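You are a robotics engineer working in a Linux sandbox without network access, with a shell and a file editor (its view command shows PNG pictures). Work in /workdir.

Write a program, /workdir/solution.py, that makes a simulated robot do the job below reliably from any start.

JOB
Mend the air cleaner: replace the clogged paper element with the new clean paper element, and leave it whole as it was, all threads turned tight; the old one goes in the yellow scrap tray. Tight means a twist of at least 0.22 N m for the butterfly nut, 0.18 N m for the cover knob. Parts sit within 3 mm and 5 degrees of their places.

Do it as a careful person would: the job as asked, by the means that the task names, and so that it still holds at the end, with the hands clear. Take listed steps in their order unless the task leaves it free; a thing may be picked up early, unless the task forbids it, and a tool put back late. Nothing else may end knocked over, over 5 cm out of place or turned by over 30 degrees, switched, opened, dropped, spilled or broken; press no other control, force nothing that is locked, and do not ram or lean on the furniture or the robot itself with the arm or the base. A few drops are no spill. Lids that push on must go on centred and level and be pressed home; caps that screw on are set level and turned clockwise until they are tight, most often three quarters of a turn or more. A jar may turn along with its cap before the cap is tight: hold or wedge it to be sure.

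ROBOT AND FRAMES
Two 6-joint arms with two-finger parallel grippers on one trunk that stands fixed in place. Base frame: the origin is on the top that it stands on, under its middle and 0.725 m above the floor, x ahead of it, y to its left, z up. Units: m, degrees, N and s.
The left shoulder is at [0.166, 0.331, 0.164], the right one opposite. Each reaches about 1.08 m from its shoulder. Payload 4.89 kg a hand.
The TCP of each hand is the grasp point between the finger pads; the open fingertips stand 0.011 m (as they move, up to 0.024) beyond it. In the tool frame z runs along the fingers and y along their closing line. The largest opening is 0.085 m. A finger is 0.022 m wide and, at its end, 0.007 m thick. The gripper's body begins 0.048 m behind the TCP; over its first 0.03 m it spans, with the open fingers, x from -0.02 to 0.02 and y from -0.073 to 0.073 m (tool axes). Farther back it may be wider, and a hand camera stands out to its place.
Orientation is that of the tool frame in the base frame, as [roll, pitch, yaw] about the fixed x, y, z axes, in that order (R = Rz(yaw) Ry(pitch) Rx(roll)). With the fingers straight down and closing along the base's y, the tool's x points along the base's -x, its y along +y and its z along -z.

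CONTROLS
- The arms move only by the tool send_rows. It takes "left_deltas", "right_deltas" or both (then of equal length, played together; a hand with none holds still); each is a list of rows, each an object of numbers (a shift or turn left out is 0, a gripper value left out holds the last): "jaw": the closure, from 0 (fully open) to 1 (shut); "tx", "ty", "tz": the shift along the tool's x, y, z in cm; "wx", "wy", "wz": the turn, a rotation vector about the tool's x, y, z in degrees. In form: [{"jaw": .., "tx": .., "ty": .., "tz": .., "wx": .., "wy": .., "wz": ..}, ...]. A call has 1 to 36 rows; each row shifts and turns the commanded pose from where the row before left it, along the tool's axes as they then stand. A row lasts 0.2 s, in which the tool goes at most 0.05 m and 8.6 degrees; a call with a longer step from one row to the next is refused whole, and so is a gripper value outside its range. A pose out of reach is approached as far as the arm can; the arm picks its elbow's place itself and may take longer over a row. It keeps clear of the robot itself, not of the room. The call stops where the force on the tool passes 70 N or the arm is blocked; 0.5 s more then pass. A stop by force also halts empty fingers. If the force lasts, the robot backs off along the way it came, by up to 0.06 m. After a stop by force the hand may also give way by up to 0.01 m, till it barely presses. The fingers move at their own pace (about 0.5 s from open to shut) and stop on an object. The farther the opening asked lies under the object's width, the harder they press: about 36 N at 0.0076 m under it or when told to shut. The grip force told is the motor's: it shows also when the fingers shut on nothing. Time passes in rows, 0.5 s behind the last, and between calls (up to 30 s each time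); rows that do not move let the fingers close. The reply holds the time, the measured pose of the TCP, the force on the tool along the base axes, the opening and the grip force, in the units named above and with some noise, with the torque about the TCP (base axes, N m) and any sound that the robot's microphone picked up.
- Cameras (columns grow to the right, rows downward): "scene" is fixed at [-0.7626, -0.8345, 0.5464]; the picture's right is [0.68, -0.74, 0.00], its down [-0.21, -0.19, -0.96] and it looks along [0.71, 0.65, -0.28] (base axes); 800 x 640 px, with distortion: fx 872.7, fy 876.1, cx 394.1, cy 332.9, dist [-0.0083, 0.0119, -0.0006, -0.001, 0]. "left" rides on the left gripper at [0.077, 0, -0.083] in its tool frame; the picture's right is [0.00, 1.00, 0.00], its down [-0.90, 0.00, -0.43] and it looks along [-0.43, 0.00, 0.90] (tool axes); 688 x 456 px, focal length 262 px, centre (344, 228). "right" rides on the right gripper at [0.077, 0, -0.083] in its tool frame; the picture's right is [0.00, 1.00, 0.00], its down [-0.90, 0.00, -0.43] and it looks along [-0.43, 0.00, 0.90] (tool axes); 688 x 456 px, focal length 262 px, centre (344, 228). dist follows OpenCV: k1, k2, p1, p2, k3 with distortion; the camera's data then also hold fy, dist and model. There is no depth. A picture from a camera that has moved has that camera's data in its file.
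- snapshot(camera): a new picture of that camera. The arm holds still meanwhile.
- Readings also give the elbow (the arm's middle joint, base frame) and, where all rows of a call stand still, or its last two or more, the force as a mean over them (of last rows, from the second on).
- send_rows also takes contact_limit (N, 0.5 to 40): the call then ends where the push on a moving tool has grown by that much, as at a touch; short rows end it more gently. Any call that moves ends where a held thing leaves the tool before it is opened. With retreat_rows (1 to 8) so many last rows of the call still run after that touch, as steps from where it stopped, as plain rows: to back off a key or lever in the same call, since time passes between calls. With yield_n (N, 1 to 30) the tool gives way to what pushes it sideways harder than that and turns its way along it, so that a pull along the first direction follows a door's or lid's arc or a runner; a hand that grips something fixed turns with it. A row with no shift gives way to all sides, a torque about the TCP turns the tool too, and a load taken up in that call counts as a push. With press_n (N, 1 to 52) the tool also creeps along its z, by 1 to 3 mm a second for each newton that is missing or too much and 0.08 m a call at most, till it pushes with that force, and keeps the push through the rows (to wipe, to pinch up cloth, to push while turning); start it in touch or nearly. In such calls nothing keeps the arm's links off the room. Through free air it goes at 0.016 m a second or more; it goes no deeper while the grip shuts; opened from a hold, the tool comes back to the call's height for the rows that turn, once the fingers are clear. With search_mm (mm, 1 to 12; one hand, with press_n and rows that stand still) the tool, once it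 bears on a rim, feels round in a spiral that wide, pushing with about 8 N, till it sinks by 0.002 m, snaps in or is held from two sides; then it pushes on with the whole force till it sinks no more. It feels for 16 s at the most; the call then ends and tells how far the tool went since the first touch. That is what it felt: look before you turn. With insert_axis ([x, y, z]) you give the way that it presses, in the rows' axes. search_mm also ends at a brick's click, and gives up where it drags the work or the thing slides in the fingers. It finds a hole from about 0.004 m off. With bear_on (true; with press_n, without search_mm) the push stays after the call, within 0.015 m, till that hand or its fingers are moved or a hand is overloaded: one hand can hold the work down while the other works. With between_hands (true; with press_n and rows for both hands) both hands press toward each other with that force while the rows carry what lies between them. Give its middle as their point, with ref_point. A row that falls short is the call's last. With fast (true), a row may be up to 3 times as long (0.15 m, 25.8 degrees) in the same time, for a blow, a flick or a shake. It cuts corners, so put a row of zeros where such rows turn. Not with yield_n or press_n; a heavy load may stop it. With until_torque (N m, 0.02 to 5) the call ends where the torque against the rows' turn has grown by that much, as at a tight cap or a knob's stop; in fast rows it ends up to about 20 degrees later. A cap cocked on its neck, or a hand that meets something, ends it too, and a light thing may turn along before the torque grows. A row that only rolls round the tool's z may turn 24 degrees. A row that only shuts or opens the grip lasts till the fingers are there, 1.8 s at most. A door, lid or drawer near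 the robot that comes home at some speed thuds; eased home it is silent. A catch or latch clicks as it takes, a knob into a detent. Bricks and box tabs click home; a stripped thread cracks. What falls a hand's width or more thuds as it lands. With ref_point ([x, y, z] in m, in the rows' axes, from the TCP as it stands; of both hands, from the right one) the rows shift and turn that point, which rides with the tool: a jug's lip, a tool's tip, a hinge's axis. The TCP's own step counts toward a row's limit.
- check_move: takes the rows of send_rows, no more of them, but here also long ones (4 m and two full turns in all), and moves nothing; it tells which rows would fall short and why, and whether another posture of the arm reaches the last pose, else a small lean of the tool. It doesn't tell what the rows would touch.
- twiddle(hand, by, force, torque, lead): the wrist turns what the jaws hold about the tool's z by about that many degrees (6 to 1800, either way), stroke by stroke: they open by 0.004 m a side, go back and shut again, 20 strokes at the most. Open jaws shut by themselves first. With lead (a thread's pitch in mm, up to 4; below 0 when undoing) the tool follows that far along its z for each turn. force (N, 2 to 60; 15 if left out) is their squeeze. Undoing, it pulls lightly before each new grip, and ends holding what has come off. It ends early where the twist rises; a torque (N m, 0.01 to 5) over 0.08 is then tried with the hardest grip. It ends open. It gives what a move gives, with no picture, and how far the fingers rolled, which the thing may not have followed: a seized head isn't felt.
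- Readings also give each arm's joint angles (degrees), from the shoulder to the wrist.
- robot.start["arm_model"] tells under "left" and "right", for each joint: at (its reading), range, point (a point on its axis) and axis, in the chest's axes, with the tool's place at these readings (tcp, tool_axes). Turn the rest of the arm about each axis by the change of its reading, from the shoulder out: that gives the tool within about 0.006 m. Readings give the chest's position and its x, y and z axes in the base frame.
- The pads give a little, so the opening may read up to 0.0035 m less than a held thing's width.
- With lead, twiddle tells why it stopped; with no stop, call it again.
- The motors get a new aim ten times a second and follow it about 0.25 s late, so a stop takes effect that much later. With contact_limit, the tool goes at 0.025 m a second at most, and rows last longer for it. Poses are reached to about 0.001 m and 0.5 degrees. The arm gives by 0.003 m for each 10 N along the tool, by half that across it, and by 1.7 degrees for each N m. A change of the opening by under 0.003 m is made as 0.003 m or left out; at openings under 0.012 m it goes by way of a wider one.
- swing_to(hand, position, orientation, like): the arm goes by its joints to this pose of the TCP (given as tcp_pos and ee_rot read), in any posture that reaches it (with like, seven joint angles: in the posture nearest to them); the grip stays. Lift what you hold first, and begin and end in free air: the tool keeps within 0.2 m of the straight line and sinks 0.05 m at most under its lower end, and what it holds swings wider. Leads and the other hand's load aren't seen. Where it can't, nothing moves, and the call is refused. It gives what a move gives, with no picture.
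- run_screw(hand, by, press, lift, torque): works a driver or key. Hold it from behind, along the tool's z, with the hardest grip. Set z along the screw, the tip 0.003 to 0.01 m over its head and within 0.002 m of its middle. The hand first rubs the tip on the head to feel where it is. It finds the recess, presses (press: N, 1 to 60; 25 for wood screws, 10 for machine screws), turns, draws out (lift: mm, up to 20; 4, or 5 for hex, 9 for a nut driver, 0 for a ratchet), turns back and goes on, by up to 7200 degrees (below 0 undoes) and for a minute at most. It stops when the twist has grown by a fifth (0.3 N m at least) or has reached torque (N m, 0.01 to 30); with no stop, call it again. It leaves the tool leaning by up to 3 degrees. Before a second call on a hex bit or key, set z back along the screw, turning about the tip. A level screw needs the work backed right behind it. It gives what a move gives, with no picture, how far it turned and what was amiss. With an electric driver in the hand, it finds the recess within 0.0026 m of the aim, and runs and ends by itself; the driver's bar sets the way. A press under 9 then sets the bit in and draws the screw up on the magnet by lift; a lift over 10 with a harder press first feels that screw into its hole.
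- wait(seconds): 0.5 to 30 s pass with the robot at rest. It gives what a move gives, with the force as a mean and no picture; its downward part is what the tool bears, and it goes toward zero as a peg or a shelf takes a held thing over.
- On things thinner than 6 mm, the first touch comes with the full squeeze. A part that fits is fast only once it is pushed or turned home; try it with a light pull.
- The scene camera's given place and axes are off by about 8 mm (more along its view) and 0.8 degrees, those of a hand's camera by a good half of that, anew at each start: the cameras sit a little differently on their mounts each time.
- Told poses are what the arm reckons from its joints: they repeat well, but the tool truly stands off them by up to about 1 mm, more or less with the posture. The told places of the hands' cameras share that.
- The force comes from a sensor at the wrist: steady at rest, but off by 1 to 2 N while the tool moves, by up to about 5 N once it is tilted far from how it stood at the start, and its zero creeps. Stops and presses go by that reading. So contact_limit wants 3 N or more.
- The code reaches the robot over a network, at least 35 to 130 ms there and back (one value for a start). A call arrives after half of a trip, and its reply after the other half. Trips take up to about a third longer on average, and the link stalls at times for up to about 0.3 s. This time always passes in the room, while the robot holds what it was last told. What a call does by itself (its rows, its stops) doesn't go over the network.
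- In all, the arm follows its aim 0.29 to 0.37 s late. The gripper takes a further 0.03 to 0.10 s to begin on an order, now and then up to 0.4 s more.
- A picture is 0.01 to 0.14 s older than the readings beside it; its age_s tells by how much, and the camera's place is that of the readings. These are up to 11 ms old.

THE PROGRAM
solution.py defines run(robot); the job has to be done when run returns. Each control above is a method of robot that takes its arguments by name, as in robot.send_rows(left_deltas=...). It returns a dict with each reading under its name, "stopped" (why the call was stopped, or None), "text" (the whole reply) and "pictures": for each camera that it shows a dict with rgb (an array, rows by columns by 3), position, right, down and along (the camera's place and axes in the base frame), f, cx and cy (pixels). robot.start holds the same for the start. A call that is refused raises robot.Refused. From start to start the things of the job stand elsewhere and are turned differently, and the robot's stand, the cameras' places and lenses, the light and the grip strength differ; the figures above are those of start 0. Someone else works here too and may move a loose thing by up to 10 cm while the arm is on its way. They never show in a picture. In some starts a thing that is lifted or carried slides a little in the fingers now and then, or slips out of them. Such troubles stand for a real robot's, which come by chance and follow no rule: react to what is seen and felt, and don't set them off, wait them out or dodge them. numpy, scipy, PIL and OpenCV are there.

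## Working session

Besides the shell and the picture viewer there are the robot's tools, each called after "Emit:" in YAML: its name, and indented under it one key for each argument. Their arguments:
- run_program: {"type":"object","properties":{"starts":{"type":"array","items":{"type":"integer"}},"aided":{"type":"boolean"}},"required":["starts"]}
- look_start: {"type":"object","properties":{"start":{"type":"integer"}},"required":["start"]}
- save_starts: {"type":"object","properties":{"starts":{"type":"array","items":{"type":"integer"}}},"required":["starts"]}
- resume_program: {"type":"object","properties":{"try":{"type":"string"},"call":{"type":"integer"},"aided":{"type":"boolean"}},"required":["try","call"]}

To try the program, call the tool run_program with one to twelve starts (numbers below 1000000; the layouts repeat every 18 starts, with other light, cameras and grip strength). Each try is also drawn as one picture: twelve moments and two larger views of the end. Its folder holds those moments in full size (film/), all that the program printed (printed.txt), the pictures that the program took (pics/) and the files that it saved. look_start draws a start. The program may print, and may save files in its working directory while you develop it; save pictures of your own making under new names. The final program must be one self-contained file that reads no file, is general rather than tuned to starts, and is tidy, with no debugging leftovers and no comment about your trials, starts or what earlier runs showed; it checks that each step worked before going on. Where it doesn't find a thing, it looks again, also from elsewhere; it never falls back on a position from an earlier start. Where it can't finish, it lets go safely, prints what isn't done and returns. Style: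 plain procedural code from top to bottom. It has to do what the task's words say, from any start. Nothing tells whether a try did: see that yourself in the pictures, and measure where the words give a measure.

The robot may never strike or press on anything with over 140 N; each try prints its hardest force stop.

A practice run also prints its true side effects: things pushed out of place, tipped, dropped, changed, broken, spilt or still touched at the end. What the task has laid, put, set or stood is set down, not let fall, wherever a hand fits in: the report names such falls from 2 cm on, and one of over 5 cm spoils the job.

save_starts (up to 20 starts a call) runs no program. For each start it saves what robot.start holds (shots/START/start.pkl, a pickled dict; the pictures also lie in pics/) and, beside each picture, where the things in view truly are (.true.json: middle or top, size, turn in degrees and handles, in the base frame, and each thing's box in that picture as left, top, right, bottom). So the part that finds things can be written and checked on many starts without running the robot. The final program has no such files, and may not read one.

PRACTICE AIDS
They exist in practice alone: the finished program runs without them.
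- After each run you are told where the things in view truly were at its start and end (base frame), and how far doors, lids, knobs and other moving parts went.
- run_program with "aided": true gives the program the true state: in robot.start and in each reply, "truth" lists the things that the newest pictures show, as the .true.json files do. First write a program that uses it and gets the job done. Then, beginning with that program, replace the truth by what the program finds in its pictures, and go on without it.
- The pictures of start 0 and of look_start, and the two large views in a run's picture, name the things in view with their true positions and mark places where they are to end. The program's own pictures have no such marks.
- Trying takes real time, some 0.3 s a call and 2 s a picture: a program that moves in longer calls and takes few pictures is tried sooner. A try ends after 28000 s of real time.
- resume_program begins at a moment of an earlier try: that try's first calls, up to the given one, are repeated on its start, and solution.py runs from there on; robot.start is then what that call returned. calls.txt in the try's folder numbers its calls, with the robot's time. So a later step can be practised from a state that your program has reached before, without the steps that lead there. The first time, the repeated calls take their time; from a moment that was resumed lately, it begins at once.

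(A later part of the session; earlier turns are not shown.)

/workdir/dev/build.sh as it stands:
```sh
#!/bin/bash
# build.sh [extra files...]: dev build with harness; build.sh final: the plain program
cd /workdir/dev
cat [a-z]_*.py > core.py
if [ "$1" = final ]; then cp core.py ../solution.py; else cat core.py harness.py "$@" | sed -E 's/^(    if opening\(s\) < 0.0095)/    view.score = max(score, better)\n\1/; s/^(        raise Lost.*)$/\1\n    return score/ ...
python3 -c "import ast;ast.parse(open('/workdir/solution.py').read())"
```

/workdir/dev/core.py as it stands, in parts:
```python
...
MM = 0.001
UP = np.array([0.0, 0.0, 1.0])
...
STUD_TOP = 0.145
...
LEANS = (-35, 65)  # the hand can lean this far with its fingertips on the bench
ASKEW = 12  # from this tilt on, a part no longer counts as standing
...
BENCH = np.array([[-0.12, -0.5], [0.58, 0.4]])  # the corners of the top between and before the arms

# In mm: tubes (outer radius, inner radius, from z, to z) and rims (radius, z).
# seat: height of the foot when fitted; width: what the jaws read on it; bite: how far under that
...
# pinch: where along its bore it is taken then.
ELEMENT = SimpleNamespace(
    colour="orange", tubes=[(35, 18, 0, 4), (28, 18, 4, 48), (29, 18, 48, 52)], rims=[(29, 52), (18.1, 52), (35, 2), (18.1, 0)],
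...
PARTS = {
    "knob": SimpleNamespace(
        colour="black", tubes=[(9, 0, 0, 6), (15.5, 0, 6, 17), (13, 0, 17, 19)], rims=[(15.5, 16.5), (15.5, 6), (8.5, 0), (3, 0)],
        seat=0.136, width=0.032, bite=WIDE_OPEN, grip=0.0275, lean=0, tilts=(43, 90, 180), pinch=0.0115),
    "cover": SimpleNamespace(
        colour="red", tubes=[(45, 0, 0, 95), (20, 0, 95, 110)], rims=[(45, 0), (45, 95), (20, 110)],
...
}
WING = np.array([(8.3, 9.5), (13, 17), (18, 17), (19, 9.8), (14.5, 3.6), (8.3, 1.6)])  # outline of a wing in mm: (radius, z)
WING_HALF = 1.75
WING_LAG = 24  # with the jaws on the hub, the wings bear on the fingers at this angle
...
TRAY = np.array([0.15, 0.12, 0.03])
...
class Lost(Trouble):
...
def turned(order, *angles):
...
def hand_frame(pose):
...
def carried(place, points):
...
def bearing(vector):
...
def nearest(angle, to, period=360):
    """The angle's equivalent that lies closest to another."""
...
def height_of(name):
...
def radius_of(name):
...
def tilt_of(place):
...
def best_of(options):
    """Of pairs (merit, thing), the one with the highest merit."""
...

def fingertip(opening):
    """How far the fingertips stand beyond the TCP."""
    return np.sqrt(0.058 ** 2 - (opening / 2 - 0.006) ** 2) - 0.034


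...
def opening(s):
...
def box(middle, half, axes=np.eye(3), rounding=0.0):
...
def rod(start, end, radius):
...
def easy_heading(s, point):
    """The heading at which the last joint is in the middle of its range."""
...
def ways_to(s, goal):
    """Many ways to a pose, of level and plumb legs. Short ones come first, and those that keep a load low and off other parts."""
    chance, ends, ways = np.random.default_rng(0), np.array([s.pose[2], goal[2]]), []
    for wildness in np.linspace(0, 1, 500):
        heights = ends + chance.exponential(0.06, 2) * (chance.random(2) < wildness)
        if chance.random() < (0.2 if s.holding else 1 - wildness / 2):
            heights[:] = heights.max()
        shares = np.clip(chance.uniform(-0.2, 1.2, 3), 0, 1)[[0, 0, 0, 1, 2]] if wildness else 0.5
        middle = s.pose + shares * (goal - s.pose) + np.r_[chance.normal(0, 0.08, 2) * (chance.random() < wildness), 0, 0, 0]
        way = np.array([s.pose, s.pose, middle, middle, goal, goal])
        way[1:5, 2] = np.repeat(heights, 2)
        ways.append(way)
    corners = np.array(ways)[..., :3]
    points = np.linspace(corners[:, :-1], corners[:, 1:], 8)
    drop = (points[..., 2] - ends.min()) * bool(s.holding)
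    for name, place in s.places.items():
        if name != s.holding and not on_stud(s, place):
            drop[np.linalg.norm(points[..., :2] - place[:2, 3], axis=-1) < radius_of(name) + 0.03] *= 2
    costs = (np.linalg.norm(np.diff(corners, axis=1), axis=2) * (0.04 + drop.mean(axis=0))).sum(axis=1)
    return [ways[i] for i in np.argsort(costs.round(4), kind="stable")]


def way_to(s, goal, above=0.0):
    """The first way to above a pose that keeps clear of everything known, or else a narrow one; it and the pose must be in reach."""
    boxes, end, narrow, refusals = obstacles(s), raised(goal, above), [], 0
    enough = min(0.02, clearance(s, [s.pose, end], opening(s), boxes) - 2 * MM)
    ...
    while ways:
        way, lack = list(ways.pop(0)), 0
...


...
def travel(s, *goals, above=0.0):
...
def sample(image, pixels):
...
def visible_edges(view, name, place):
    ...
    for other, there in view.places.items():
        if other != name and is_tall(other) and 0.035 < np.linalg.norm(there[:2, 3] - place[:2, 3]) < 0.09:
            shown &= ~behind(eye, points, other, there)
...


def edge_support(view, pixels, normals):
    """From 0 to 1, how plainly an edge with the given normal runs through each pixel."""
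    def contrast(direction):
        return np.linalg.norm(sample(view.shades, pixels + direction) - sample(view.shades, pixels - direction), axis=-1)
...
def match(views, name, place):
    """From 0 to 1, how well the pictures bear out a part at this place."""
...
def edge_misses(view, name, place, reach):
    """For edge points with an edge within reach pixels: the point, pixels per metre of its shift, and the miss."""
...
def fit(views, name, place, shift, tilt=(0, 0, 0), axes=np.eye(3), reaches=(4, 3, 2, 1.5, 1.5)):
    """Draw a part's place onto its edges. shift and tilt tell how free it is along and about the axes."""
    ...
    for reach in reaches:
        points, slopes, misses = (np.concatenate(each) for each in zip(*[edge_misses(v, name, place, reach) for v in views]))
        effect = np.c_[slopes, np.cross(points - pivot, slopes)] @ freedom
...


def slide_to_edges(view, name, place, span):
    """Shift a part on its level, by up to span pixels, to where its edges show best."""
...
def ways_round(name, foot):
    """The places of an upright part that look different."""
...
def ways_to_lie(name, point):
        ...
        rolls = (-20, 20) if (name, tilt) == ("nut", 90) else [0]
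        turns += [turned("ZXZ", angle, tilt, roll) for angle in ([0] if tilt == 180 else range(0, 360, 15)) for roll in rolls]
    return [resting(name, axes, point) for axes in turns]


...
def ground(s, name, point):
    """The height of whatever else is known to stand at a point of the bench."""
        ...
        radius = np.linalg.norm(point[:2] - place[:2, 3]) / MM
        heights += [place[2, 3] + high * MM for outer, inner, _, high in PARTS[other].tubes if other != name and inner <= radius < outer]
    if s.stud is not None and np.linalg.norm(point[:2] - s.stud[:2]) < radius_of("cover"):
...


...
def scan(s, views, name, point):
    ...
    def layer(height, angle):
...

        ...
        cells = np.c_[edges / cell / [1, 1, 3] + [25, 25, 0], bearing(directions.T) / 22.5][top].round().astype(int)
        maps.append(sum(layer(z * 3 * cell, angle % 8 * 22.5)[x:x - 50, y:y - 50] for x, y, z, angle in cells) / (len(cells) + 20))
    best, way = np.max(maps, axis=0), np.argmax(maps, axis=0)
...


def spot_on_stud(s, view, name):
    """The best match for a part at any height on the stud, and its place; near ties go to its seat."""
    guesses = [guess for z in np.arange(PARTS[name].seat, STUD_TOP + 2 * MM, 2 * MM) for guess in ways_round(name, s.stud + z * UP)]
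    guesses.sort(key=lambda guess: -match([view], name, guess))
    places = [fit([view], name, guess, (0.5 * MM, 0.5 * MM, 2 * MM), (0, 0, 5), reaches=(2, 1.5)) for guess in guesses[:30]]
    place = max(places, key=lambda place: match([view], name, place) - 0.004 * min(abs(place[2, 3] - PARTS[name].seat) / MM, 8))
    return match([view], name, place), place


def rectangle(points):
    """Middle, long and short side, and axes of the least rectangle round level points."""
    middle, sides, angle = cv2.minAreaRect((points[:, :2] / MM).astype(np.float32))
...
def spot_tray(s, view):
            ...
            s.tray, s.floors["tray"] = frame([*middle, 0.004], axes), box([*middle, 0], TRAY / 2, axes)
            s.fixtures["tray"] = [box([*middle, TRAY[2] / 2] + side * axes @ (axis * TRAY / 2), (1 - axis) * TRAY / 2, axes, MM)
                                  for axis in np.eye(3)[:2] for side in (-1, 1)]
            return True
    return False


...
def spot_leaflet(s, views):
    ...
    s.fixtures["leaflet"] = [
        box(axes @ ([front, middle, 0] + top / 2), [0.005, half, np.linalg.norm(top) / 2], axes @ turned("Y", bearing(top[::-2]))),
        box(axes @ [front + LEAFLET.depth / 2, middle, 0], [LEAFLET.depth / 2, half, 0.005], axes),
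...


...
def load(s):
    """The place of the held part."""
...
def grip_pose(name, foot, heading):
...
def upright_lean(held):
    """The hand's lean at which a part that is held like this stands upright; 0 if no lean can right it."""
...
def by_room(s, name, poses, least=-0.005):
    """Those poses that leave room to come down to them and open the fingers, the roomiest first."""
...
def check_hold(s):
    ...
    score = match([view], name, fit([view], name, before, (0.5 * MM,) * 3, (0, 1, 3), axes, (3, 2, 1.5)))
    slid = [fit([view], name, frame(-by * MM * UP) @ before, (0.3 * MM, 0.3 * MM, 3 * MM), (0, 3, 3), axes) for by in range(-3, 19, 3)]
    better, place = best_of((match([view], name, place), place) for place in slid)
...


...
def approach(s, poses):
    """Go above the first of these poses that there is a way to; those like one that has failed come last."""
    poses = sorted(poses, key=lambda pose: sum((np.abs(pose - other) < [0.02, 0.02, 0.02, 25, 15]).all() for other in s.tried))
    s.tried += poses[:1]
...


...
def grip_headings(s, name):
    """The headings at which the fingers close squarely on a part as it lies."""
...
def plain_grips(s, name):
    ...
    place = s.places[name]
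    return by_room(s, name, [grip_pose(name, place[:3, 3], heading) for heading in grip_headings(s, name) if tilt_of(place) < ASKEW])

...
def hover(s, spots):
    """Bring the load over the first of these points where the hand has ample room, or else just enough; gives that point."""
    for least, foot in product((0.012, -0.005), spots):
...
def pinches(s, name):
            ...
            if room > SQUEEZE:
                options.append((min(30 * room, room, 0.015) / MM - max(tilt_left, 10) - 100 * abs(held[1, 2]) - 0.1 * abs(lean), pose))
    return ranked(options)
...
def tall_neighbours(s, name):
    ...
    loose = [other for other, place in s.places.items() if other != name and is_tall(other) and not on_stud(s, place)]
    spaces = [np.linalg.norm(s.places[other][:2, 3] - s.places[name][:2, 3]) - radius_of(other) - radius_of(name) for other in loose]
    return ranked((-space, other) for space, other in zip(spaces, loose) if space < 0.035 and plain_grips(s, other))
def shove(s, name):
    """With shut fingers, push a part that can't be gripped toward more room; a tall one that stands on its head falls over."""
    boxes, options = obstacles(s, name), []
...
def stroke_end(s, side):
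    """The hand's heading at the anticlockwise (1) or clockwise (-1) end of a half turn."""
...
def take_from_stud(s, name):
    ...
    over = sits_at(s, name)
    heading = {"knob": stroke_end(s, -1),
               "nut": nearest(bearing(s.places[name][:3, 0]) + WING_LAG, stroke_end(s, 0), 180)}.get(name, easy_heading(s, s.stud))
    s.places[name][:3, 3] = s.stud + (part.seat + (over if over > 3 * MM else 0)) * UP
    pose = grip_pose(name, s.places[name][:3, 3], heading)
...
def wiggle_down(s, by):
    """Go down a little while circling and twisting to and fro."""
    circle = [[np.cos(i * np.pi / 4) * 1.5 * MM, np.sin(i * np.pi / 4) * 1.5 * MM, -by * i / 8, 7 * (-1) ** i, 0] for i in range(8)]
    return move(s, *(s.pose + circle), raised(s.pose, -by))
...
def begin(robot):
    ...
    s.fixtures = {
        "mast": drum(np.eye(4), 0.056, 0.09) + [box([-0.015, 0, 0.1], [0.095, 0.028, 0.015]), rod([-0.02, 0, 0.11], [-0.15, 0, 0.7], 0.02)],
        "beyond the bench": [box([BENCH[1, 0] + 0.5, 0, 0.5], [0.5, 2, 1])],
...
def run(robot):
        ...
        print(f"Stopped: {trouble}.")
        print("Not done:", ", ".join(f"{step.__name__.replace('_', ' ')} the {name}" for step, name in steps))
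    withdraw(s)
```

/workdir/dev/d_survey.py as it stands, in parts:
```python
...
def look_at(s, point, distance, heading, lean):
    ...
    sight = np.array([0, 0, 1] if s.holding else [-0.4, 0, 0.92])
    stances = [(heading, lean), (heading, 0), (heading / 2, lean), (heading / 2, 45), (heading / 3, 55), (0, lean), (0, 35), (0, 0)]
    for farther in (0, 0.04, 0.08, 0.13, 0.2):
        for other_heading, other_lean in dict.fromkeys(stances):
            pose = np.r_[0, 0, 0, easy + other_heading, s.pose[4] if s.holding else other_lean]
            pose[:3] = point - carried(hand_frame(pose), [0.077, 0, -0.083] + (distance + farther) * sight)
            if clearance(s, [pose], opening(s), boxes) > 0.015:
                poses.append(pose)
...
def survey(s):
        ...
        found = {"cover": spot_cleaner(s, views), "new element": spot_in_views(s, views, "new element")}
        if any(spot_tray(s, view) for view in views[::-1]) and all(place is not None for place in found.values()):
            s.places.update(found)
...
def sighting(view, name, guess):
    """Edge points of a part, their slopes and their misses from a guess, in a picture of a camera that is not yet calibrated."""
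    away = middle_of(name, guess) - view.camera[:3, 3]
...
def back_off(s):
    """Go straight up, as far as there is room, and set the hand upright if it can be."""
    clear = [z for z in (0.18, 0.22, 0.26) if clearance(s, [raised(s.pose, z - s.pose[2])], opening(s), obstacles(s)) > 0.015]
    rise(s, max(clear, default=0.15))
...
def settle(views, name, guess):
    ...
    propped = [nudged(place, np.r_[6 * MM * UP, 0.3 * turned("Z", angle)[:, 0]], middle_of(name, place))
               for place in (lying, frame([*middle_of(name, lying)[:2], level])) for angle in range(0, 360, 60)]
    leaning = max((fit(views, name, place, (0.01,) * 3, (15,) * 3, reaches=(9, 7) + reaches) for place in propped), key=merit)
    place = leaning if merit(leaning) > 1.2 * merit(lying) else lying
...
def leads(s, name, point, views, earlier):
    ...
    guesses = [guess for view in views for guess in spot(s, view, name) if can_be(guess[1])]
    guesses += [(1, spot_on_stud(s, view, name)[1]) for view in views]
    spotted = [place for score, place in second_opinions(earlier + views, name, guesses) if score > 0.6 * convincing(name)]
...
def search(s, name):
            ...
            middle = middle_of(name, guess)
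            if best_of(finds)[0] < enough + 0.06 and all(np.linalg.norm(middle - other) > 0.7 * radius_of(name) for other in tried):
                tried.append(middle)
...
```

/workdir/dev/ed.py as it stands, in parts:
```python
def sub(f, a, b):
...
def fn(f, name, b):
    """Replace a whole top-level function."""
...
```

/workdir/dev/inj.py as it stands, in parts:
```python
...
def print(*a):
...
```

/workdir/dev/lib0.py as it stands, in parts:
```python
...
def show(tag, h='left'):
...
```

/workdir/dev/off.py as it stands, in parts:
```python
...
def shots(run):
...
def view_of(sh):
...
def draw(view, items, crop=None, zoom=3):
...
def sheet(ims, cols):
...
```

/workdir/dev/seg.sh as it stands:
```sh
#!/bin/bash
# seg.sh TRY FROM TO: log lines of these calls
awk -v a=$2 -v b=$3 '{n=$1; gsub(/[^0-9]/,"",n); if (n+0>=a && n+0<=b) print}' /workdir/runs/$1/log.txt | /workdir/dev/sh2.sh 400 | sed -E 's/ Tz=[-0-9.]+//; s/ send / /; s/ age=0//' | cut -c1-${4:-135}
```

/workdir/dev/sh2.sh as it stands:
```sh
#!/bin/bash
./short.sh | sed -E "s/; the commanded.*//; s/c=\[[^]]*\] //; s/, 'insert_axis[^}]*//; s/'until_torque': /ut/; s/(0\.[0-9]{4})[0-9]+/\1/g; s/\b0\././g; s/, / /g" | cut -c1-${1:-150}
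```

```bash
cd /workdir/dev; cp core.py /tmp/before.py; python3 - <<'E'
from ed import *
def wrap(f, before, after):
    """Break a line between two pieces, aligned with the innermost open bracket."""
    t = open(f).read(); key = before + ' ' + after
    assert t.count(key) == 1, (f, key, t.count(key))
    i = t.index(key) + len(before); start = t.rfind('\n', 0, i) + 1; st = []
    for k, c in enumerate(t[start:i]):
        if c in '([{': st.append(k + 1)
        elif c in ')]}' and st: st.pop()
    ind = st[-1] if st else len(t[start:i]) - len(t[start:i].lstrip())
    open(f, 'w').write(t[:i] + '\n' + ' ' * ind + t[i + 1:])
import re
t = open('a_head.py').read()
t = re.sub(r'\n( +)(colour=.*?\]), rims=', r'\n\1\2,\n\1rims=', t)
t = t.replace('WING = np.array([(8.3, 9.5), (13, 17), (18, 17), (19, 9.8), (14.5, 3.6), (8.3, 1.6)])  # outline of a wing in mm: (radius, z)',
 "# The outline of a wing of the butterfly nut in mm: (radius, z).\nWING = np.array([(8.3, 9.5), (13, 17), (18, 17), (19, 9.8), (14.5, 3.6), (8.3, 1.6)])")
a, b = t.index('# In mm: tubes'), t.index('ELEMENT = ')
t = t[:a] + '''# tubes: the part's body in mm, as (outer radius, inner radius, from z, to z)
# rims: its plain edges in mm, as (radius, z)
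# seat: the height of its foot when fitted
# width, bite: what the jaws read on it, and how far under that they are asked to close
# grip, lean: the TCP's height over its foot, and the hand's lean that keeps the palm off the stud
# tilts, pinch: how it can lie after a fall, and where along its bore it is taken then
''' + t[b:]
open('a_head.py', 'w').write(t)
sub('b_motion.py', "Many ways to a pose, of level and plumb legs. Short ones come first, and those that keep a load low and off other parts.", "Many ways to a pose, of level and plumb legs; first the short ones that keep a load low and off other parts.")
sub('b_motion.py', "        middle = s.pose + shares * (goal - s.pose) + np.r_[chance.normal(0, 0.08, 2) * (chance.random() < wildness), 0, 0, 0]",
 "        detour = chance.normal(0, 0.08, 2) * (chance.random() < wildness)\n        middle = s.pose + shares * (goal - s.pose) + np.r_[detour, 0, 0, 0]")
sub('b_motion.py', "The first way to above a pose that keeps clear of everything known, or else a narrow one; it and the pose must be in reach.", "The first way to above a pose that is in reach and keeps clear of everything known, or else a narrow one.")
sub('c_vision.py', "        points, slopes, misses = (np.concatenate(each) for each in zip(*[edge_misses(v, name, place, reach) for v in views]))",
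 "        points, slopes, misses = map(np.concatenate, zip(*[edge_misses(view, name, place, reach) for view in views]))")
wrap('c_vision.py', 'turned("ZXZ", angle, tilt, roll)', 'for angle')
wrap('c_vision.py', 'in PARTS[other].tubes', 'if other')
sub('c_vision.py', "        maps.append(sum(layer(z * 3 * cell, angle % 8 * 22.5)[x:x - 50, y:y - 50] for x, y, z, angle in cells) / (len(cells) + 20))",
 "        total = sum(layer(z * 3 * cell, angle % 8 * 22.5)[x:x - 50, y:y - 50] for x, y, z, angle in cells)\n        maps.append(total / (len(cells) + 20))")
fn('c_vision.py', 'spot_on_stud', '''
def spot_on_stud(s, view, name):
    """The best match for a part at any height on the stud, and its place; near ties go to its seat."""
    seat = PARTS[name].seat
    guesses = [guess for z in np.arange(seat, STUD_TOP + 2 * MM, 2 * MM) for guess in ways_round(name, s.stud + z * UP)]
    guesses.sort(key=lambda guess: -match([view], name, guess))
    places = [fit([view], name, guess, (0.5 * MM, 0.5 * MM, 2 * MM), (0, 0, 5), reaches=(2, 1.5))
              for guess in guesses[:30]]
    place = max(places, key=lambda place: match([view], name, place) - 0.004 * min(abs(place[2, 3] - seat) / MM, 8))
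    return match([view], name, place), place
''')
sub('c_vision.py', '''            s.fixtures["tray"] = [box([*middle, TRAY[2] / 2] + side * axes @ (axis * TRAY / 2), (1 - axis) * TRAY / 2, axes, MM)
                                  for axis''', '''            s.fixtures["tray"] = [
                box([*middle, TRAY[2] / 2] + side * axes @ (axis * TRAY / 2), (1 - axis) * TRAY / 2, axes, MM)
                for axis''')
wrap('c_vision.py', 'np.linalg.norm(top) / 2],', 'axes @')
wrap('d_survey.py', '(heading / 3, 55),', '(0, lean)')
sub('d_survey.py', "Edge points of a part, their slopes and their misses from a guess, in a picture of a camera that is not yet calibrated.", "The edge misses of a rough guess, in a picture from before the calibration; None if the part doesn't show.")
wrap('d_survey.py', '(0.18, 0.22, 0.26)', 'if clearance')
wrap('d_survey.py', '(9, 7) + reaches)', 'for place')
sub('d_survey.py', "            if best_of(finds)[0] < enough + 0.06 and all(np.linalg.norm(middle - other) > 0.7 * radius_of(name) for other in tried):",
 "            fresh = all(np.linalg.norm(middle - other) > 0.7 * radius_of(name) for other in tried)\n            if fresh and best_of(finds)[0] < enough + 0.06:")
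wrap('e_handling.py', '(0, 3, 3), axes)', 'for by')
sub('e_handling.py', "    poses = sorted(poses, key=lambda pose: sum((np.abs(pose - other) < [0.02, 0.02, 0.02, 25, 15]).all() for other in s.tried))",
 "    alike = [0.02, 0.02, 0.02, 25, 15]\n    poses = sorted(poses, key=lambda pose: sum((np.abs(pose - other) < alike).all() for other in s.tried))")
sub('e_handling.py', "    return by_room(s, name, [grip_pose(name, place[:3, 3], heading) for heading in grip_headings(s, name) if tilt_of(place) < ASKEW])",
 "    headings = grip_headings(s, name) if tilt_of(place) < ASKEW else []\n    return by_room(s, name, [grip_pose(name, place[:3, 3], heading) for heading in headings])")
sub('e_handling.py', "Bring the load over the first of these points where the hand has ample room, or else just enough; gives that point.", "Bring the load over the first point where the hand has ample room, or else just enough; gives that point.")
sub('e_handling.py', "                options.append((min(30 * room, room, 0.015) / MM - max(tilt_left, 10) - 100 * abs(held[1, 2]) - 0.1 * abs(lean), pose))",
 "                awkwardness = max(tilt_left, 10) + 100 * abs(held[1, 2]) + 0.1 * abs(lean)\n                options.append((min(30 * room, room, 0.015) / MM - awkwardness, pose))")
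wrap('e_handling.py', '- radius_of(other) - radius_of(name)', 'for other')
sub('e_handling.py', "With shut fingers, push a part that can't be gripped toward more room; a tall one that stands on its head falls over.", "With shut fingers, push a part that can't be gripped toward more room.")
sub('f_job.py', '''    heading = {"knob": stroke_end(s, -1),
               "nut": nearest(bearing(s.places[name][:3, 0]) + WING_LAG, stroke_end(s, 0), 180)}.get(name, easy_heading(s, s.stud))
''', '''    heading = stroke_end(s, -1) if name == "knob" else easy_heading(s, s.stud)
    if name == "nut":
        heading = nearest(bearing(s.places[name][:3, 0]) + WING_LAG, stroke_end(s, 0), 180)
''')
wrap('f_job.py', '7 * (-1) ** i, 0]', 'for i')
wrap('z_run.py', '[0.095, 0.028, 0.015]),', 'rod(')
sub('z_run.py', '''        print("Not done:", ", ".join(f"{step.__name__.replace('_', ' ')} the {name}" for step, name in steps))''',
 '''        for step, name in dict.fromkeys(steps):
            print(f"Not done: {step.__name__.replace('_', ' ')} the {name}")''')
sub('a_head.py', '''def fingertip(opening):
    """How far the fingertips stand beyond the TCP."""
    return np.sqrt(0.058 ** 2 - (opening / 2''', '''def fingertip(width):
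    """How far the fingertips stand beyond the TCP at this opening."""
    return np.sqrt(0.058 ** 2 - (width / 2''')
t = open('b_motion.py').read(); t = re.sub(r'\brise\b', 'slope', t); open('b_motion.py', 'w').write(t)
E
./build.sh final; python3 lint.py; awk 'length>120 {sub(/^ +/,""); print substr(FILENAME,1,1)": "$0}' [a-z]_*.py
```

```text
unused ['run'] dups []
attempt unused set() undefined {'trouble'} shadows set()
get_ready unused set() undefined {'trouble'} shadows set()
run unused set() undefined {'trouble'} shadows set()
long []
b: heading = nearest(bearing(s.aim[:3, 1]) + 90, 180 - s.reply["left_joint angles"][0] + s.reply["left_joint angles"][6])
b: boxes.append(box(carried(place, [0, 0, 10 * MM]), [radius_of(name), WING_HALF * MM, 7 * MM], place[:3, :3]))
b: balls += [(0, side * (width / 2 + 0.003), tip - 0.008, 0.012), (0, side * (width / 2 + 0.008), tip - 0.035, 0.017),
b: return np.vstack([np.c_[np.linspace(start, end, count), np.full(count, radius)] for start, end, count, radius in links])
c: return np.linalg.norm(sample(view.shades, pixels + direction) - sample(view.shades, pixels - direction), axis=-1)
c: if 0.8 * radius < sides[0] < 3 * radius + 1.5 * height and (BENCH[0] < middle).all() and (middle < BENCH[1]).all():
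c: places = [slide_to_edges(view, name, guess, 12) for guess in ways(name, np.r_[middle, ground(s, name, point)])]
d: sightings = {(number, name): edge_misses(views[number], name, s.places[name], reach) for number, name in sightings}
d: """How a part lies or leans that several views show near a guess, with how much better it matches there than beside."""
d: lying = max((fit(views, name, place, (5 * MM,) * 3, (3, 3, 10), reaches=reaches) for place in places[:10]), key=merit)
d: spotted = [place for score, place in second_opinions(earlier + views, name, guesses) if score > 0.6 * convincing(name)]
e: space = np.minimum(gaps(spots, boxes).min(axis=1), gaps(spots + 0.1 * UP, boxes).min(axis=1) - 0.02) - radius_of(name)
e: """The pose that has a part between the pads, with the fingertips no lower than they may be, and the opening for it."""
e: """The poses in which a part may be pinched as it lies; those with room, from which it can be stood up, come first."""
e: tilt_left = tilt_of(hand_frame([0, 0, 0, 0, np.clip(upright_lean(held), LEANS[0] + 10, LEANS[1] - 10)]) @ held)
f: travel(s, np.r_[s.stud + max(0.195, s.places[name][2, 3] + height_of(name) + 0.035) * UP, easy_heading(s, s.stud), 0])
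```

```bash
cd /workdir/dev; cat >> ed.py <<'E'
def wrap(f, before, after):
    """Break a line between two pieces, aligned with the innermost open bracket."""
    t = open(f).read(); key = before + ' ' + after
    assert t.count(key) == 1, (f, key, t.count(key))
    i = t.index(key) + len(before); start = t.rfind('\n', 0, i) + 1; st = []
    for k, c in enumerate(t[start:i]):
        if c in '([{': st.append(k + 1)
        elif c in ')]}' and st: st.pop()
    open(f, 'w').write(t[:i] + '\n' + ' ' * st[-1] + t[i + 1:])
E
python3 - <<'E'
from ed import *
sub('b_motion.py','''    heading = nearest(bearing(s.aim[:3, 1]) + 90, 180 - s.reply["left_joint angles"][0] + s.reply["left_joint angles"][6])''',
'''    joints = s.reply["left_joint angles"]
    heading = nearest(bearing(s.aim[:3, 1]) + 90, 180 - joints[0] + joints[6])''')
sub('b_motion.py','''                boxes.append(box(carried(place, [0, 0, 10 * MM]), [radius_of(name), WING_HALF * MM, 7 * MM], place[:3, :3]))''',
'''                wings = [radius_of(name), WING_HALF * MM, 7 * MM]
                boxes.append(box(carried(place, [0, 0, 10 * MM]), wings, place[:3, :3]))''')
wrap('b_motion.py','tip - 0.008, 0.012),','(0, side')
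wrap('b_motion.py','np.full(count, radius)]','for start')
sub('c_vision.py','''        return np.linalg.norm(sample(view.shades, pixels + direction) - sample(view.shades, pixels - direction), axis=-1)''',
'''        return np.linalg.norm(sample(view.shades, pixels + step) - sample(view.shades, pixels - step), axis=-1)''')
sub('c_vision.py','def contrast(direction)','def contrast(step)')
sub('c_vision.py','''        if 0.8 * radius < sides[0] < 3 * radius + 1.5 * height and (BENCH[0] < middle).all() and (middle < BENCH[1]).all():
            places = [slide_to_edges(view, name, guess, 12) for guess in ways(name, np.r_[middle, ground(s, name, point)])]
''','''        on_bench = (BENCH[0] < middle).all() and (middle < BENCH[1]).all()
        if on_bench and 0.8 * radius < sides[0] < 3 * radius + 1.5 * height:
            guesses = ways(name, np.r_[middle, ground(s, name, point)])
            places = [slide_to_edges(view, name, guess, 12) for guess in guesses]
''')
wrap('d_survey.py','s.places[name], reach)','for number')
sub('d_survey.py',"How a part lies or leans that several views show near a guess, with how much better it matches there than beside.","How much better a part matches near a guess than beside it, and how it lies or leans there.")
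wrap('d_survey.py','for place in places[:10]),','key=merit')
wrap('d_survey.py','name, guesses)','if score > 0.6')
sub('e_handling.py','''.min(axis=1) - 0.02) - radius_of(name)
''','''.min(axis=1) - 0.02)
    space -= radius_of(name)
''')
sub('e_handling.py',"The pose that has a part between the pads, with the fingertips no lower than they may be, and the opening for it.","The pose that has a part between the pads and the fingertips off the bench, and the part's width there.")
sub('e_handling.py',"The poses in which a part may be pinched as it lies; those with room, from which it can be stood up, come first.","The poses that pinch a part as it lies; those with room, from which it can be stood up, come first.")
sub('e_handling.py','''            tilt_left = tilt_of(hand_frame([0, 0, 0, 0, np.clip(upright_lean(held), LEANS[0] + 10, LEANS[1] - 10)]) @ held)''',
'''            righting = np.clip(upright_lean(held), LEANS[0] + 10, LEANS[1] - 10)
            tilt_left = tilt_of(hand_frame([0, 0, 0, 0, righting]) @ held)''')
sub('f_job.py','''    travel(s, np.r_[s.stud + max(0.195, s.places[name][2, 3] + height_of(name) + 0.035) * UP, easy_heading(s, s.stud), 0])''',
'''    height = max(0.195, s.places[name][2, 3] + height_of(name) + 0.035)
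    travel(s, np.r_[s.stud + height * UP, easy_heading(s, s.stud), 0])''')
E
./build.sh final; python3 lint.py | head -1; awk 'length>120' core.py | wc -l; wc core.py; ./build.sh
```

```text
unused ['run'] dups []
0
 1649 10226 77880 core.py
```

Emit:
run_program:
  starts: [77,78,79,80,81,82,83,84,85,86,87,88]

```text
start 77: the program ran to its end; ended at 1196 s after 661 calls; force stops 0; side effects: none; picture: runs/038_start77/film.png
truly, at the start (base frame, m): clean paper element middle [0.152, 0.108, 0.026], turned 61.0 degrees; cleaner cover middle [0.02, 0.12, 0.081], turned -90.0 degrees; cover knob middle [0.02, 0.12, 0.146], turned -90.0 degrees; air scrap top [0.232, -0.165, 0.004], turned -92.0 degrees; air cleaner leaflet middle [0.372, 0.238, 0.133], turned -88.0 degrees
truly, at the end (base frame, m): cleaner cover middle [0.02, 0.12, 0.081], turned -87.0 degrees; cover knob middle [0.02, 0.12, 0.146], turned -122.0 degrees; clogged paper element middle [0.233, -0.165, 0.03], turned -37.0 degrees; air scrap top [0.232, -0.165, 0.004], turned -92.0 degrees; air cleaner leaflet middle [0.372, 0.238, 0.133], turned -88.0 degrees; yellow scrap tray middle [0.232, -0.165, 0.015], turned -92.0 degrees
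Trouble: the foam is not where it should be
The air cleaner is mended.

start 78: the program ran to its end; ended at 1119 s after 640 calls; force stops 0; side effects: none; picture: runs/038_start78/film.png
truly, at the start (base frame, m): clean paper element middle [0.136, -0.1, 0.026], turned 109.0 degrees; cleaner cover middle [0.07, 0.12, 0.081], turned -90.0 degrees; cover knob middle [0.07, 0.12, 0.146], turned -90.0 degrees; air scrap top [0.22, -0.27, 0.004], turned -90.0 degrees; air cleaner leaflet middle [0.442, 0.204, 0.133], turned -97.0 degrees
truly, at the end (base frame, m): cleaner cover middle [0.069, 0.12, 0.081], turned -88.0 degrees; cover knob middle [0.07, 0.12, 0.146], turned 12.0 degrees; clogged paper element middle [0.22, -0.27, 0.03], turned -51.0 degrees; air scrap top [0.22, -0.27, 0.004], turned -90.0 degrees; air cleaner leaflet middle [0.442, 0.204, 0.133], turned -97.0 degrees
The air cleaner is mended.

start 79: the program ran to its end; ended at 1107 s after 594 calls; force stops 0; side effects: none; picture: runs/038_start79/film.png
truly, at the start (base frame, m): clean paper element middle [0.102, -0.09, 0.026], turned 180.0 degrees; cleaner cover middle [0.02, 0.12, 0.081], turned -90.0 degrees; cover knob middle [0.02, 0.12, 0.146], turned -90.0 degrees; air scrap top [0.17, -0.27, 0.004], turned -90.0 degrees
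truly, at the end (base frame, m): clean paper element middle [0.02, 0.12, 0.052], turned -169.0 degrees; foam sleeve middle [0.019, 0.12, 0.053], turned -83.0 degrees; element lid middle [0.02, 0.12, 0.085], turned -77.0 degrees; cleaner cover middle [0.419, -0.079, 0.055], turned -57.0 degrees; cover knob middle [0.299, -0.179, 0.01], turned -164.0 degrees; clogged paper element middle [0.17, -0.271, 0.03], turned -49.0 degrees; air scrap top [0.17, -0.27, 0.004], turned -90.0 degrees; air cleaner leaflet middle [0.259, 0.242, 0.133], turned -96.0 degrees
Trouble: the fingers did not close on the lid
Trouble: the seal is no longer in the fingers
Trouble: there is no clear way for the hand
Trouble: the seal is nowhere to be seen
Trouble: the seal is nowhere to be seen
Stopped: gave up on the seal.
Not done: put on the seal
Not done: put on the nut
Not done: put on the cover
Not done: put on the knob
Not done: throw out the old element

start 80: the program ran to its end; ended at 1078 s after 635 calls; force stops 0; side effects: none; picture: runs/038_start80/film.png
truly, at the start (base frame, m): clean paper element middle [0.237, -0.055, 0.026], turned -171.0 degrees; cleaner cover middle [0.07, 0.12, 0.081], turned -90.0 degrees; cover knob middle [0.07, 0.12, 0.146], turned -90.0 degrees; air scrap top [0.22, -0.27, 0.004], turned -90.0 degrees; air cleaner leaflet middle [0.412, 0.274, 0.133], turned -94.0 degrees
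truly, at the end (base frame, m): cleaner cover middle [0.07, 0.12, 0.081], turned -90.0 degrees; cover knob middle [0.07, 0.12, 0.146], turned 172.0 degrees; clogged paper element middle [0.221, -0.268, 0.03], turned -54.0 degrees; air scrap top [0.22, -0.27, 0.004], turned -90.0 degrees; air cleaner leaflet middle [0.412, 0.274, 0.133], turned -94.0 degrees
The air cleaner is mended.

start 81: the program ran to its end; ended at 1148 s after 641 calls; force stops 0; side effects: none; picture: runs/038_start81/film.png
truly, at the start (base frame, m): clean paper element middle [0.122, -0.025, 0.026], turned -77.0 degrees; cleaner cover middle [0.07, 0.12, 0.081], turned -90.0 degrees; cover knob middle [0.07, 0.12, 0.146], turned -90.0 degrees; air scrap top [0.22, -0.27, 0.004], turned -90.0 degrees; air cleaner leaflet middle [0.418, 0.177, 0.133], turned -91.0 degrees
truly, at the end (base frame, m): cleaner cover middle [0.07, 0.12, 0.081], turned -83.0 degrees; cover knob middle [0.07, 0.12, 0.146], turned 163.0 degrees; clogged paper element middle [0.221, -0.269, 0.03], turned -55.0 degrees; air scrap top [0.22, -0.27, 0.004], turned -90.0 degrees; air cleaner leaflet middle [0.418, 0.177, 0.133], turned -91.0 degrees
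The air cleaner is mended.

start 82: the program ran to its end; ended at 1112 s after 635 calls; force stops 0; side effects: none; picture: runs/038_start82/film.png
truly, at the start (base frame, m): clean paper element middle [0.142, -0.022, 0.026], turned 52.0 degrees; cleaner cover middle [0.07, 0.12, 0.081], turned -90.0 degrees; cover knob middle [0.07, 0.12, 0.146], turned -90.0 degrees; air scrap top [0.22, -0.27, 0.004], turned -90.0 degrees; air cleaner leaflet middle [0.45, 0.226, 0.133], turned -82.0 degrees
truly, at the end (base frame, m): cleaner cover middle [0.069, 0.12, 0.081], turned -90.0 degrees; cover knob middle [0.07, 0.12, 0.146], turned -176.0 degrees; clogged paper element middle [0.221, -0.27, 0.03], turned -55.0 degrees; air scrap top [0.22, -0.27, 0.004], turned -90.0 degrees; air cleaner leaflet middle [0.45, 0.226, 0.133], turned -82.0 degrees
The air cleaner is mended.

start 83: the program ran to its end; ended at 1126 s after 636 calls; force stops 0; side effects: none; picture: runs/038_start83/film.png
truly, at the start (base frame, m): clean paper element middle [0.181, 0.013, 0.026], turned 9.0 degrees; cleaner cover middle [0.02, 0.12, 0.081], turned -90.0 degrees; cover knob middle [0.02, 0.12, 0.146], turned -90.0 degrees
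truly, at the end (base frame, m): cleaner cover middle [0.02, 0.12, 0.081], turned -89.0 degrees; cover knob middle [0.02, 0.12, 0.146], turned -110.0 degrees; clogged paper element middle [0.17, -0.272, 0.03], turned -48.0 degrees; air cleaner leaflet middle [0.369, 0.275, 0.133], turned -100.0 degrees
The air cleaner is mended.

start 84: the program ran to its end; ended at 1276 s after 710 calls; force stops 0; side effects: none; picture: runs/038_start84/film.png
truly, at the start (base frame, m): clean paper element middle [0.146, 0.005, 0.026], turned -143.0 degrees; cleaner cover middle [0.02, 0.12, 0.081], turned -90.0 degrees; cover knob middle [0.02, 0.12, 0.146], turned -90.0 degrees
truly, at the end (base frame, m): cleaner cover middle [0.02, 0.12, 0.081], turned -89.0 degrees; cover knob middle [0.02, 0.12, 0.146], turned -121.0 degrees; clogged paper element middle [0.184, -0.172, 0.03], turned -80.0 degrees; air scrap top [0.181, -0.17, 0.004], turned -160.0 degrees; air cleaner leaflet middle [0.352, 0.17, 0.133], turned -91.0 degrees; yellow scrap tray middle [0.181, -0.17, 0.015], turned -160.0 degrees
Trouble: the nut is no longer in the fingers
Trouble: the foam is no longer in the fingers
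The air cleaner is mended.

start 85: the program ran to its end; ended at 1739 s after 1059 calls; force stops 0; side effects: none; picture: runs/038_start85/film.png
truly, at the start (base frame, m): clean paper element middle [0.122, 0.213, 0.026], turned 164.0 degrees; cleaner cover middle [0.02, 0.17, 0.081], turned -90.0 degrees; cover knob middle [0.02, 0.17, 0.146], turned -90.0 degrees; air cleaner leaflet middle [0.399, 0.225, 0.133], turned -103.0 degrees
truly, at the end (base frame, m): cleaner cover middle [0.02, 0.169, 0.081], turned -90.0 degrees; cover knob middle [0.02, 0.17, 0.146], turned -142.0 degrees; clogged paper element middle [0.172, -0.219, 0.03], turned -51.0 degrees; air scrap top [0.17, -0.22, 0.004], turned -90.0 degrees; air cleaner leaflet middle [0.399, 0.225, 0.133], turned -103.0 degrees
Trouble: the nut is no longer in the fingers
Trouble: the nut is no longer in the fingers
The air cleaner is mended.

start 86: the program ran to its end; ended at 1288 s after 636 calls; force stops 0; side effects: none; picture: runs/038_start86/film.png
truly, at the start (base frame, m): clean paper element middle [0.222, -0.125, 0.026], turned -71.0 degrees; cleaner cover middle [0.02, 0.12, 0.081], turned -90.0 degrees; cover knob middle [0.02, 0.12, 0.146], turned -90.0 degrees; air scrap top [0.17, -0.27, 0.004], turned -90.0 degrees; air cleaner leaflet middle [0.244, 0.225, 0.133], turned -92.0 degrees; yellow scrap tray middle [0.17, -0.27, 0.015], turned -90.0 degrees
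truly, at the end (base frame, m): cleaner cover middle [0.019, 0.12, 0.081], turned -89.0 degrees; cover knob middle [0.02, 0.12, 0.146], turned -113.0 degrees; clogged paper element middle [0.171, -0.271, 0.03], turned -49.0 degrees; air cleaner leaflet middle [0.244, 0.225, 0.133], turned -92.0 degrees
The air cleaner is mended.

start 87: the program ran to its end; ended at 1210 s after 637 calls; force stops 0; side effects: none; picture: runs/038_start87/film.png
truly, at the start (base frame, m): clean paper element middle [0.167, 0.057, 0.026], turned -140.0 degrees; cleaner cover middle [0.02, 0.17, 0.081], turned -90.0 degrees; cover knob middle [0.02, 0.17, 0.146], turned -90.0 degrees; air scrap top [0.17, -0.22, 0.004], turned -90.0 degrees; air cleaner leaflet middle [0.388, 0.288, 0.133], turned -92.0 degrees
truly, at the end (base frame, m): cleaner cover middle [0.02, 0.169, 0.081], turned -90.0 degrees; cover knob middle [0.02, 0.17, 0.146], turned -175.0 degrees; clogged paper element middle [0.17, -0.22, 0.03], turned -51.0 degrees; air scrap top [0.17, -0.22, 0.004], turned -90.0 degrees; air cleaner leaflet middle [0.388, 0.288, 0.133], turned -92.0 degrees
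The air cleaner is mended.

start 88: the program ran to its end; ended at 1163 s after 637 calls; force stops 0; side effects: none; picture: runs/038_start88/film.png
truly, at the start (base frame, m): clean paper element middle [0.128, 0.15, 0.026], turned -6.0 degrees; cleaner cover middle [0.02, 0.12, 0.081], turned -90.0 degrees; cover knob middle [0.02, 0.12, 0.146], turned -90.0 degrees
truly, at the end (base frame, m): cleaner cover middle [0.019, 0.12, 0.081], turned -89.0 degrees; cover knob middle [0.02, 0.12, 0.146], turned -130.0 degrees; clogged paper element middle [0.171, -0.271, 0.03], turned -48.0 degrees; air scrap top [0.17, -0.27, 0.004], turned -90.0 degrees; air cleaner leaflet middle [0.333, 0.14, 0.133], turned -100.0 degrees
The air cleaner is mended.
```

```bash
cd /workdir/dev; python3 tq.py 038; grep -h "unscrew" ../runs/038_start78/log.txt | cut -c1-60; python3 - <<'E'
import pickle
print(pickle.load(open('/workdir/runs/038_start78/shots.pkl','rb'))[-1]['state']['turns'])
E
grep -v "^ " ../runs/038_start79/log.txt | grep "seal\|search\|!!\|find nut" | cut -c1-100 | tail -16; grep "leaflet" ../runs/038_start79/log.txt | cut -c1-150; python3 rep.py 038 20 | grep -A12 start79 | grep "^ *\.";  grep "search\|rescue\|shove\|!!" ../runs/038_start85/log.txt | grep -v "^ " | cut -c1-90
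```

```text
77 .13@178 .43@46 .43@9 =6.2 | .16@174 .35@17 .34@6 =6.1 |
78 .15@45 .44@76 .44@0 =6.2 | .13@172 .35@6 .36@1 =6.5 |
79
80 .13@45 .42@42 .42@3 =6.1 | .20@5 .36@22 .35@1 =6.1 |
81 .13@46 .42@0 .44@2 =6.3 | .18@5 .35@20 .36@12 =6.1 |
82 .15@41 .43@87 .42@3 =6.2 | .12@9 .35@3 .35@3 =6.0 |
83 .11@38 .42@58 .41@3 =6.1 | .11@176 .34@10 .34@2 =6.0 |
84 .16@49 .45@58 .45@2 =6.2 | .14@175 .38@22 .37@1 =6.1 |
85 .15@67 .44@15 .44@15 =6.1 | .15@12 .36@17 .36@13 =6.4 |
86 .16@50 .48@46 .48@12 =6.2 | .15@174 .38@1 .37@15 =6.0 |
87 .14@43 .45@57 .44@5 =6.2 | .14@169 .38@8 .36@2 =6.0 |
88 .14@46 .44@36 .42@8 =6.1 | .15@168 .35@9 .36@70 =6.2 |
[126] unscrew knob ->  c=[0.0698 0.1197 0.1532] tilt=0.1 yaw
[262] unscrew nut ->  c=[0.0707 0.1201 0.1173] tilt=0.5 yaw=
{'knob': np.float64(6.0), 'nut': np.float64(6.234609514689005)}
[276] sits_at seal -> -0.0003 c=[0.0208 0.1199 0.0952] tilt=0.0 yaw=0 cpu=3.5
[282] check_hold seal -> 0.6082 c=[0.021  0.1195 0.1769] tilt=0.1 yaw=0 held=[-1.2  0.4 26.3] cpu=0.
[285] check_hold seal -> 0.6074 c=[0.4599 0.0603 0.0329] tilt=0.1 yaw=4 held=[-1.2  0.4 26.3] cpu=0.
[290] find seal ->  c=[0.4599 0.0604 0.0045] tilt=0.0 yaw=4 cpu=0.0
[290] take_off seal ->  c=[0.4599 0.0604 0.0045] tilt=0.0 yaw=4 cpu=8.5
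[392] !! put_on lid: Trouble('the fingers did not close on the lid')
[412] search lid -> 0.6035 c=[ 0.3418 -0.2821  0.0065] tilt=0.4 yaw=-0 cpu=3.2
[431] >> put_on seal
[435] find seal ->  c=[0.4595 0.0605 0.0045] tilt=0.0 yaw=4 cpu=0.0
[440] check_hold seal -> 0.5579 c=[0.459  0.0615 0.0329] tilt=0.0 yaw=4 held=[ 0.6  0.4 25.6] cpu=0.
[443] !! check_hold None: Trouble('the seal is no longer in the fingers')
[455] search seal -> 0.3185 c=[0.3035 0.3056 0.0141] tilt=87.6 yaw=-158 cpu=6.3
[455] >> put_on seal
[456] !! shove seal: Trouble('there is no clear way for the hand')
[528] !! search seal: Lost('the seal is nowhere to be seen')
[591] !! search seal: Lost('the seal is nowhere to be seen')
   leaflet (array([0.2374, 0.2365]), np.float64(0.21), np.float64(-93.5)) true [None, None] cpu=12.6
    .442 ['heard: thud']
[265] !! check_hold None: Trouble('the nut is no longer in the fingers')
[475] search nut -> 0.3046 c=[0.0197 0.171  0.1118] tilt=1.3 yaw=169 cpu=123.7
[670] !! check_hold None: Trouble('the nut is no longer in the fingers')
[812] search nut -> 0.273 c=[0.1749 0.1952 0.0055] tilt=134.3 yaw=-7 cpu=62.0
[850] search nut -> 0.3123 c=[0.1622 0.1722 0.0078] tilt=0.5 yaw=15 cpu=32.8
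[850] rescue nut ->  c=[0.1622 0.1722 0.0078] tilt=0.5 yaw=15 cpu=34.9
```

```bash
cd /workdir/dev; ./seg.sh 038_start79 439 456 120 | grep "^ "; grep "take_off .* ->" ../runs/038_start79/log.txt | cut -c1-60; grep "leant\|STOP" ../runs/038_start79/log.txt | awk '{n=$1; gsub(/[^0-9]/,"",n); if (n+0>=440) print}' | cut -c1-200; cat > t16.py <<'E'
from off import *
sh=[x for x in shots('038_start79') if x['n']>440]; print([x['n'] for x in sh])
ims=[cv2.resize(draw(view_of(x)[1],[],zoom=1),(459,304),interpolation=cv2.INTER_AREA) for x in sh[:6]]
sheet(ims,3)
E
python3 t16.py
```

```text
 .439 {cl40} p=[.4589 .0609 .054] y=122.3 F=[.4 -.2 -.6] o=.0203 g=13.7 
 .442 p=[.3693 .0815 .3186] y=117.1 F=[.9 .3 -.6] o=.0168 g=.0 STOP the held thing left the tool
 .445 p=[.3517 .0923 .2552] y=149.4 F=[.2 .2 -.3] o=.0163 g=.0 
 .448 p=[.3579 .0811 .2163] y=-175.5 F=[.7 .4 -.5] o=.0163 g=.1 
 .451 p=[.3599 .088 .2166] y=149.8 F=[.3 .0 -.6] o=.0168 g=.0 
 .454 p=[.3907 .4126 .2532] y=-129.9 F=[1.5 .6 -.5] o=.0168 g=.0 
 .456 jaw .0000 p=[.3908 .4125 .2531] y=-129.9 F=[1.7 .9 -.7] o=.0 g=33.1 
[136] take_off knob ->  c=[ 0.3002 -0.1785  0.0095] tilt=0.0
[154] take_off cover ->  c=[ 0.4202 -0.0791  0.055 ] tilt=0.
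[272] take_off nut ->  c=[0.4601 0.1203 0.0085] tilt=0.0 yaw
[290] take_off seal ->  c=[0.4599 0.0604 0.0045] tilt=0.0 ya
[308] take_off lid ->  c=[ 0.38   -0.1998  0.0065] tilt=0.0 
[326] take_off foam ->  c=[ 0.2216 -0.0798  0.023 ] tilt=0.0
    .442 t=806.1 send  p=[0.3693, 0.0815, 0.3186] y=117.1 F=[0.9, 0.3, -0.6] Tz=0.0 o=0.0168 g=0.0 STOP the held thing left the tool; the commanded pose is now the  ['heard: thud']
[443, 446, 449, 452, 455, 461, 464, 467, 470, 473, 476, 479, 482, 485, 488, 491, 494, 497, 500, 503, 506, 509, 512, 516, 519, 522, 525, 528, 531, 534, 537, 540, 543, 546, 549, 552, 555, 558, 561, 564, 567, 570, 573, 576, 579, 582, 585, 588, 591]
```

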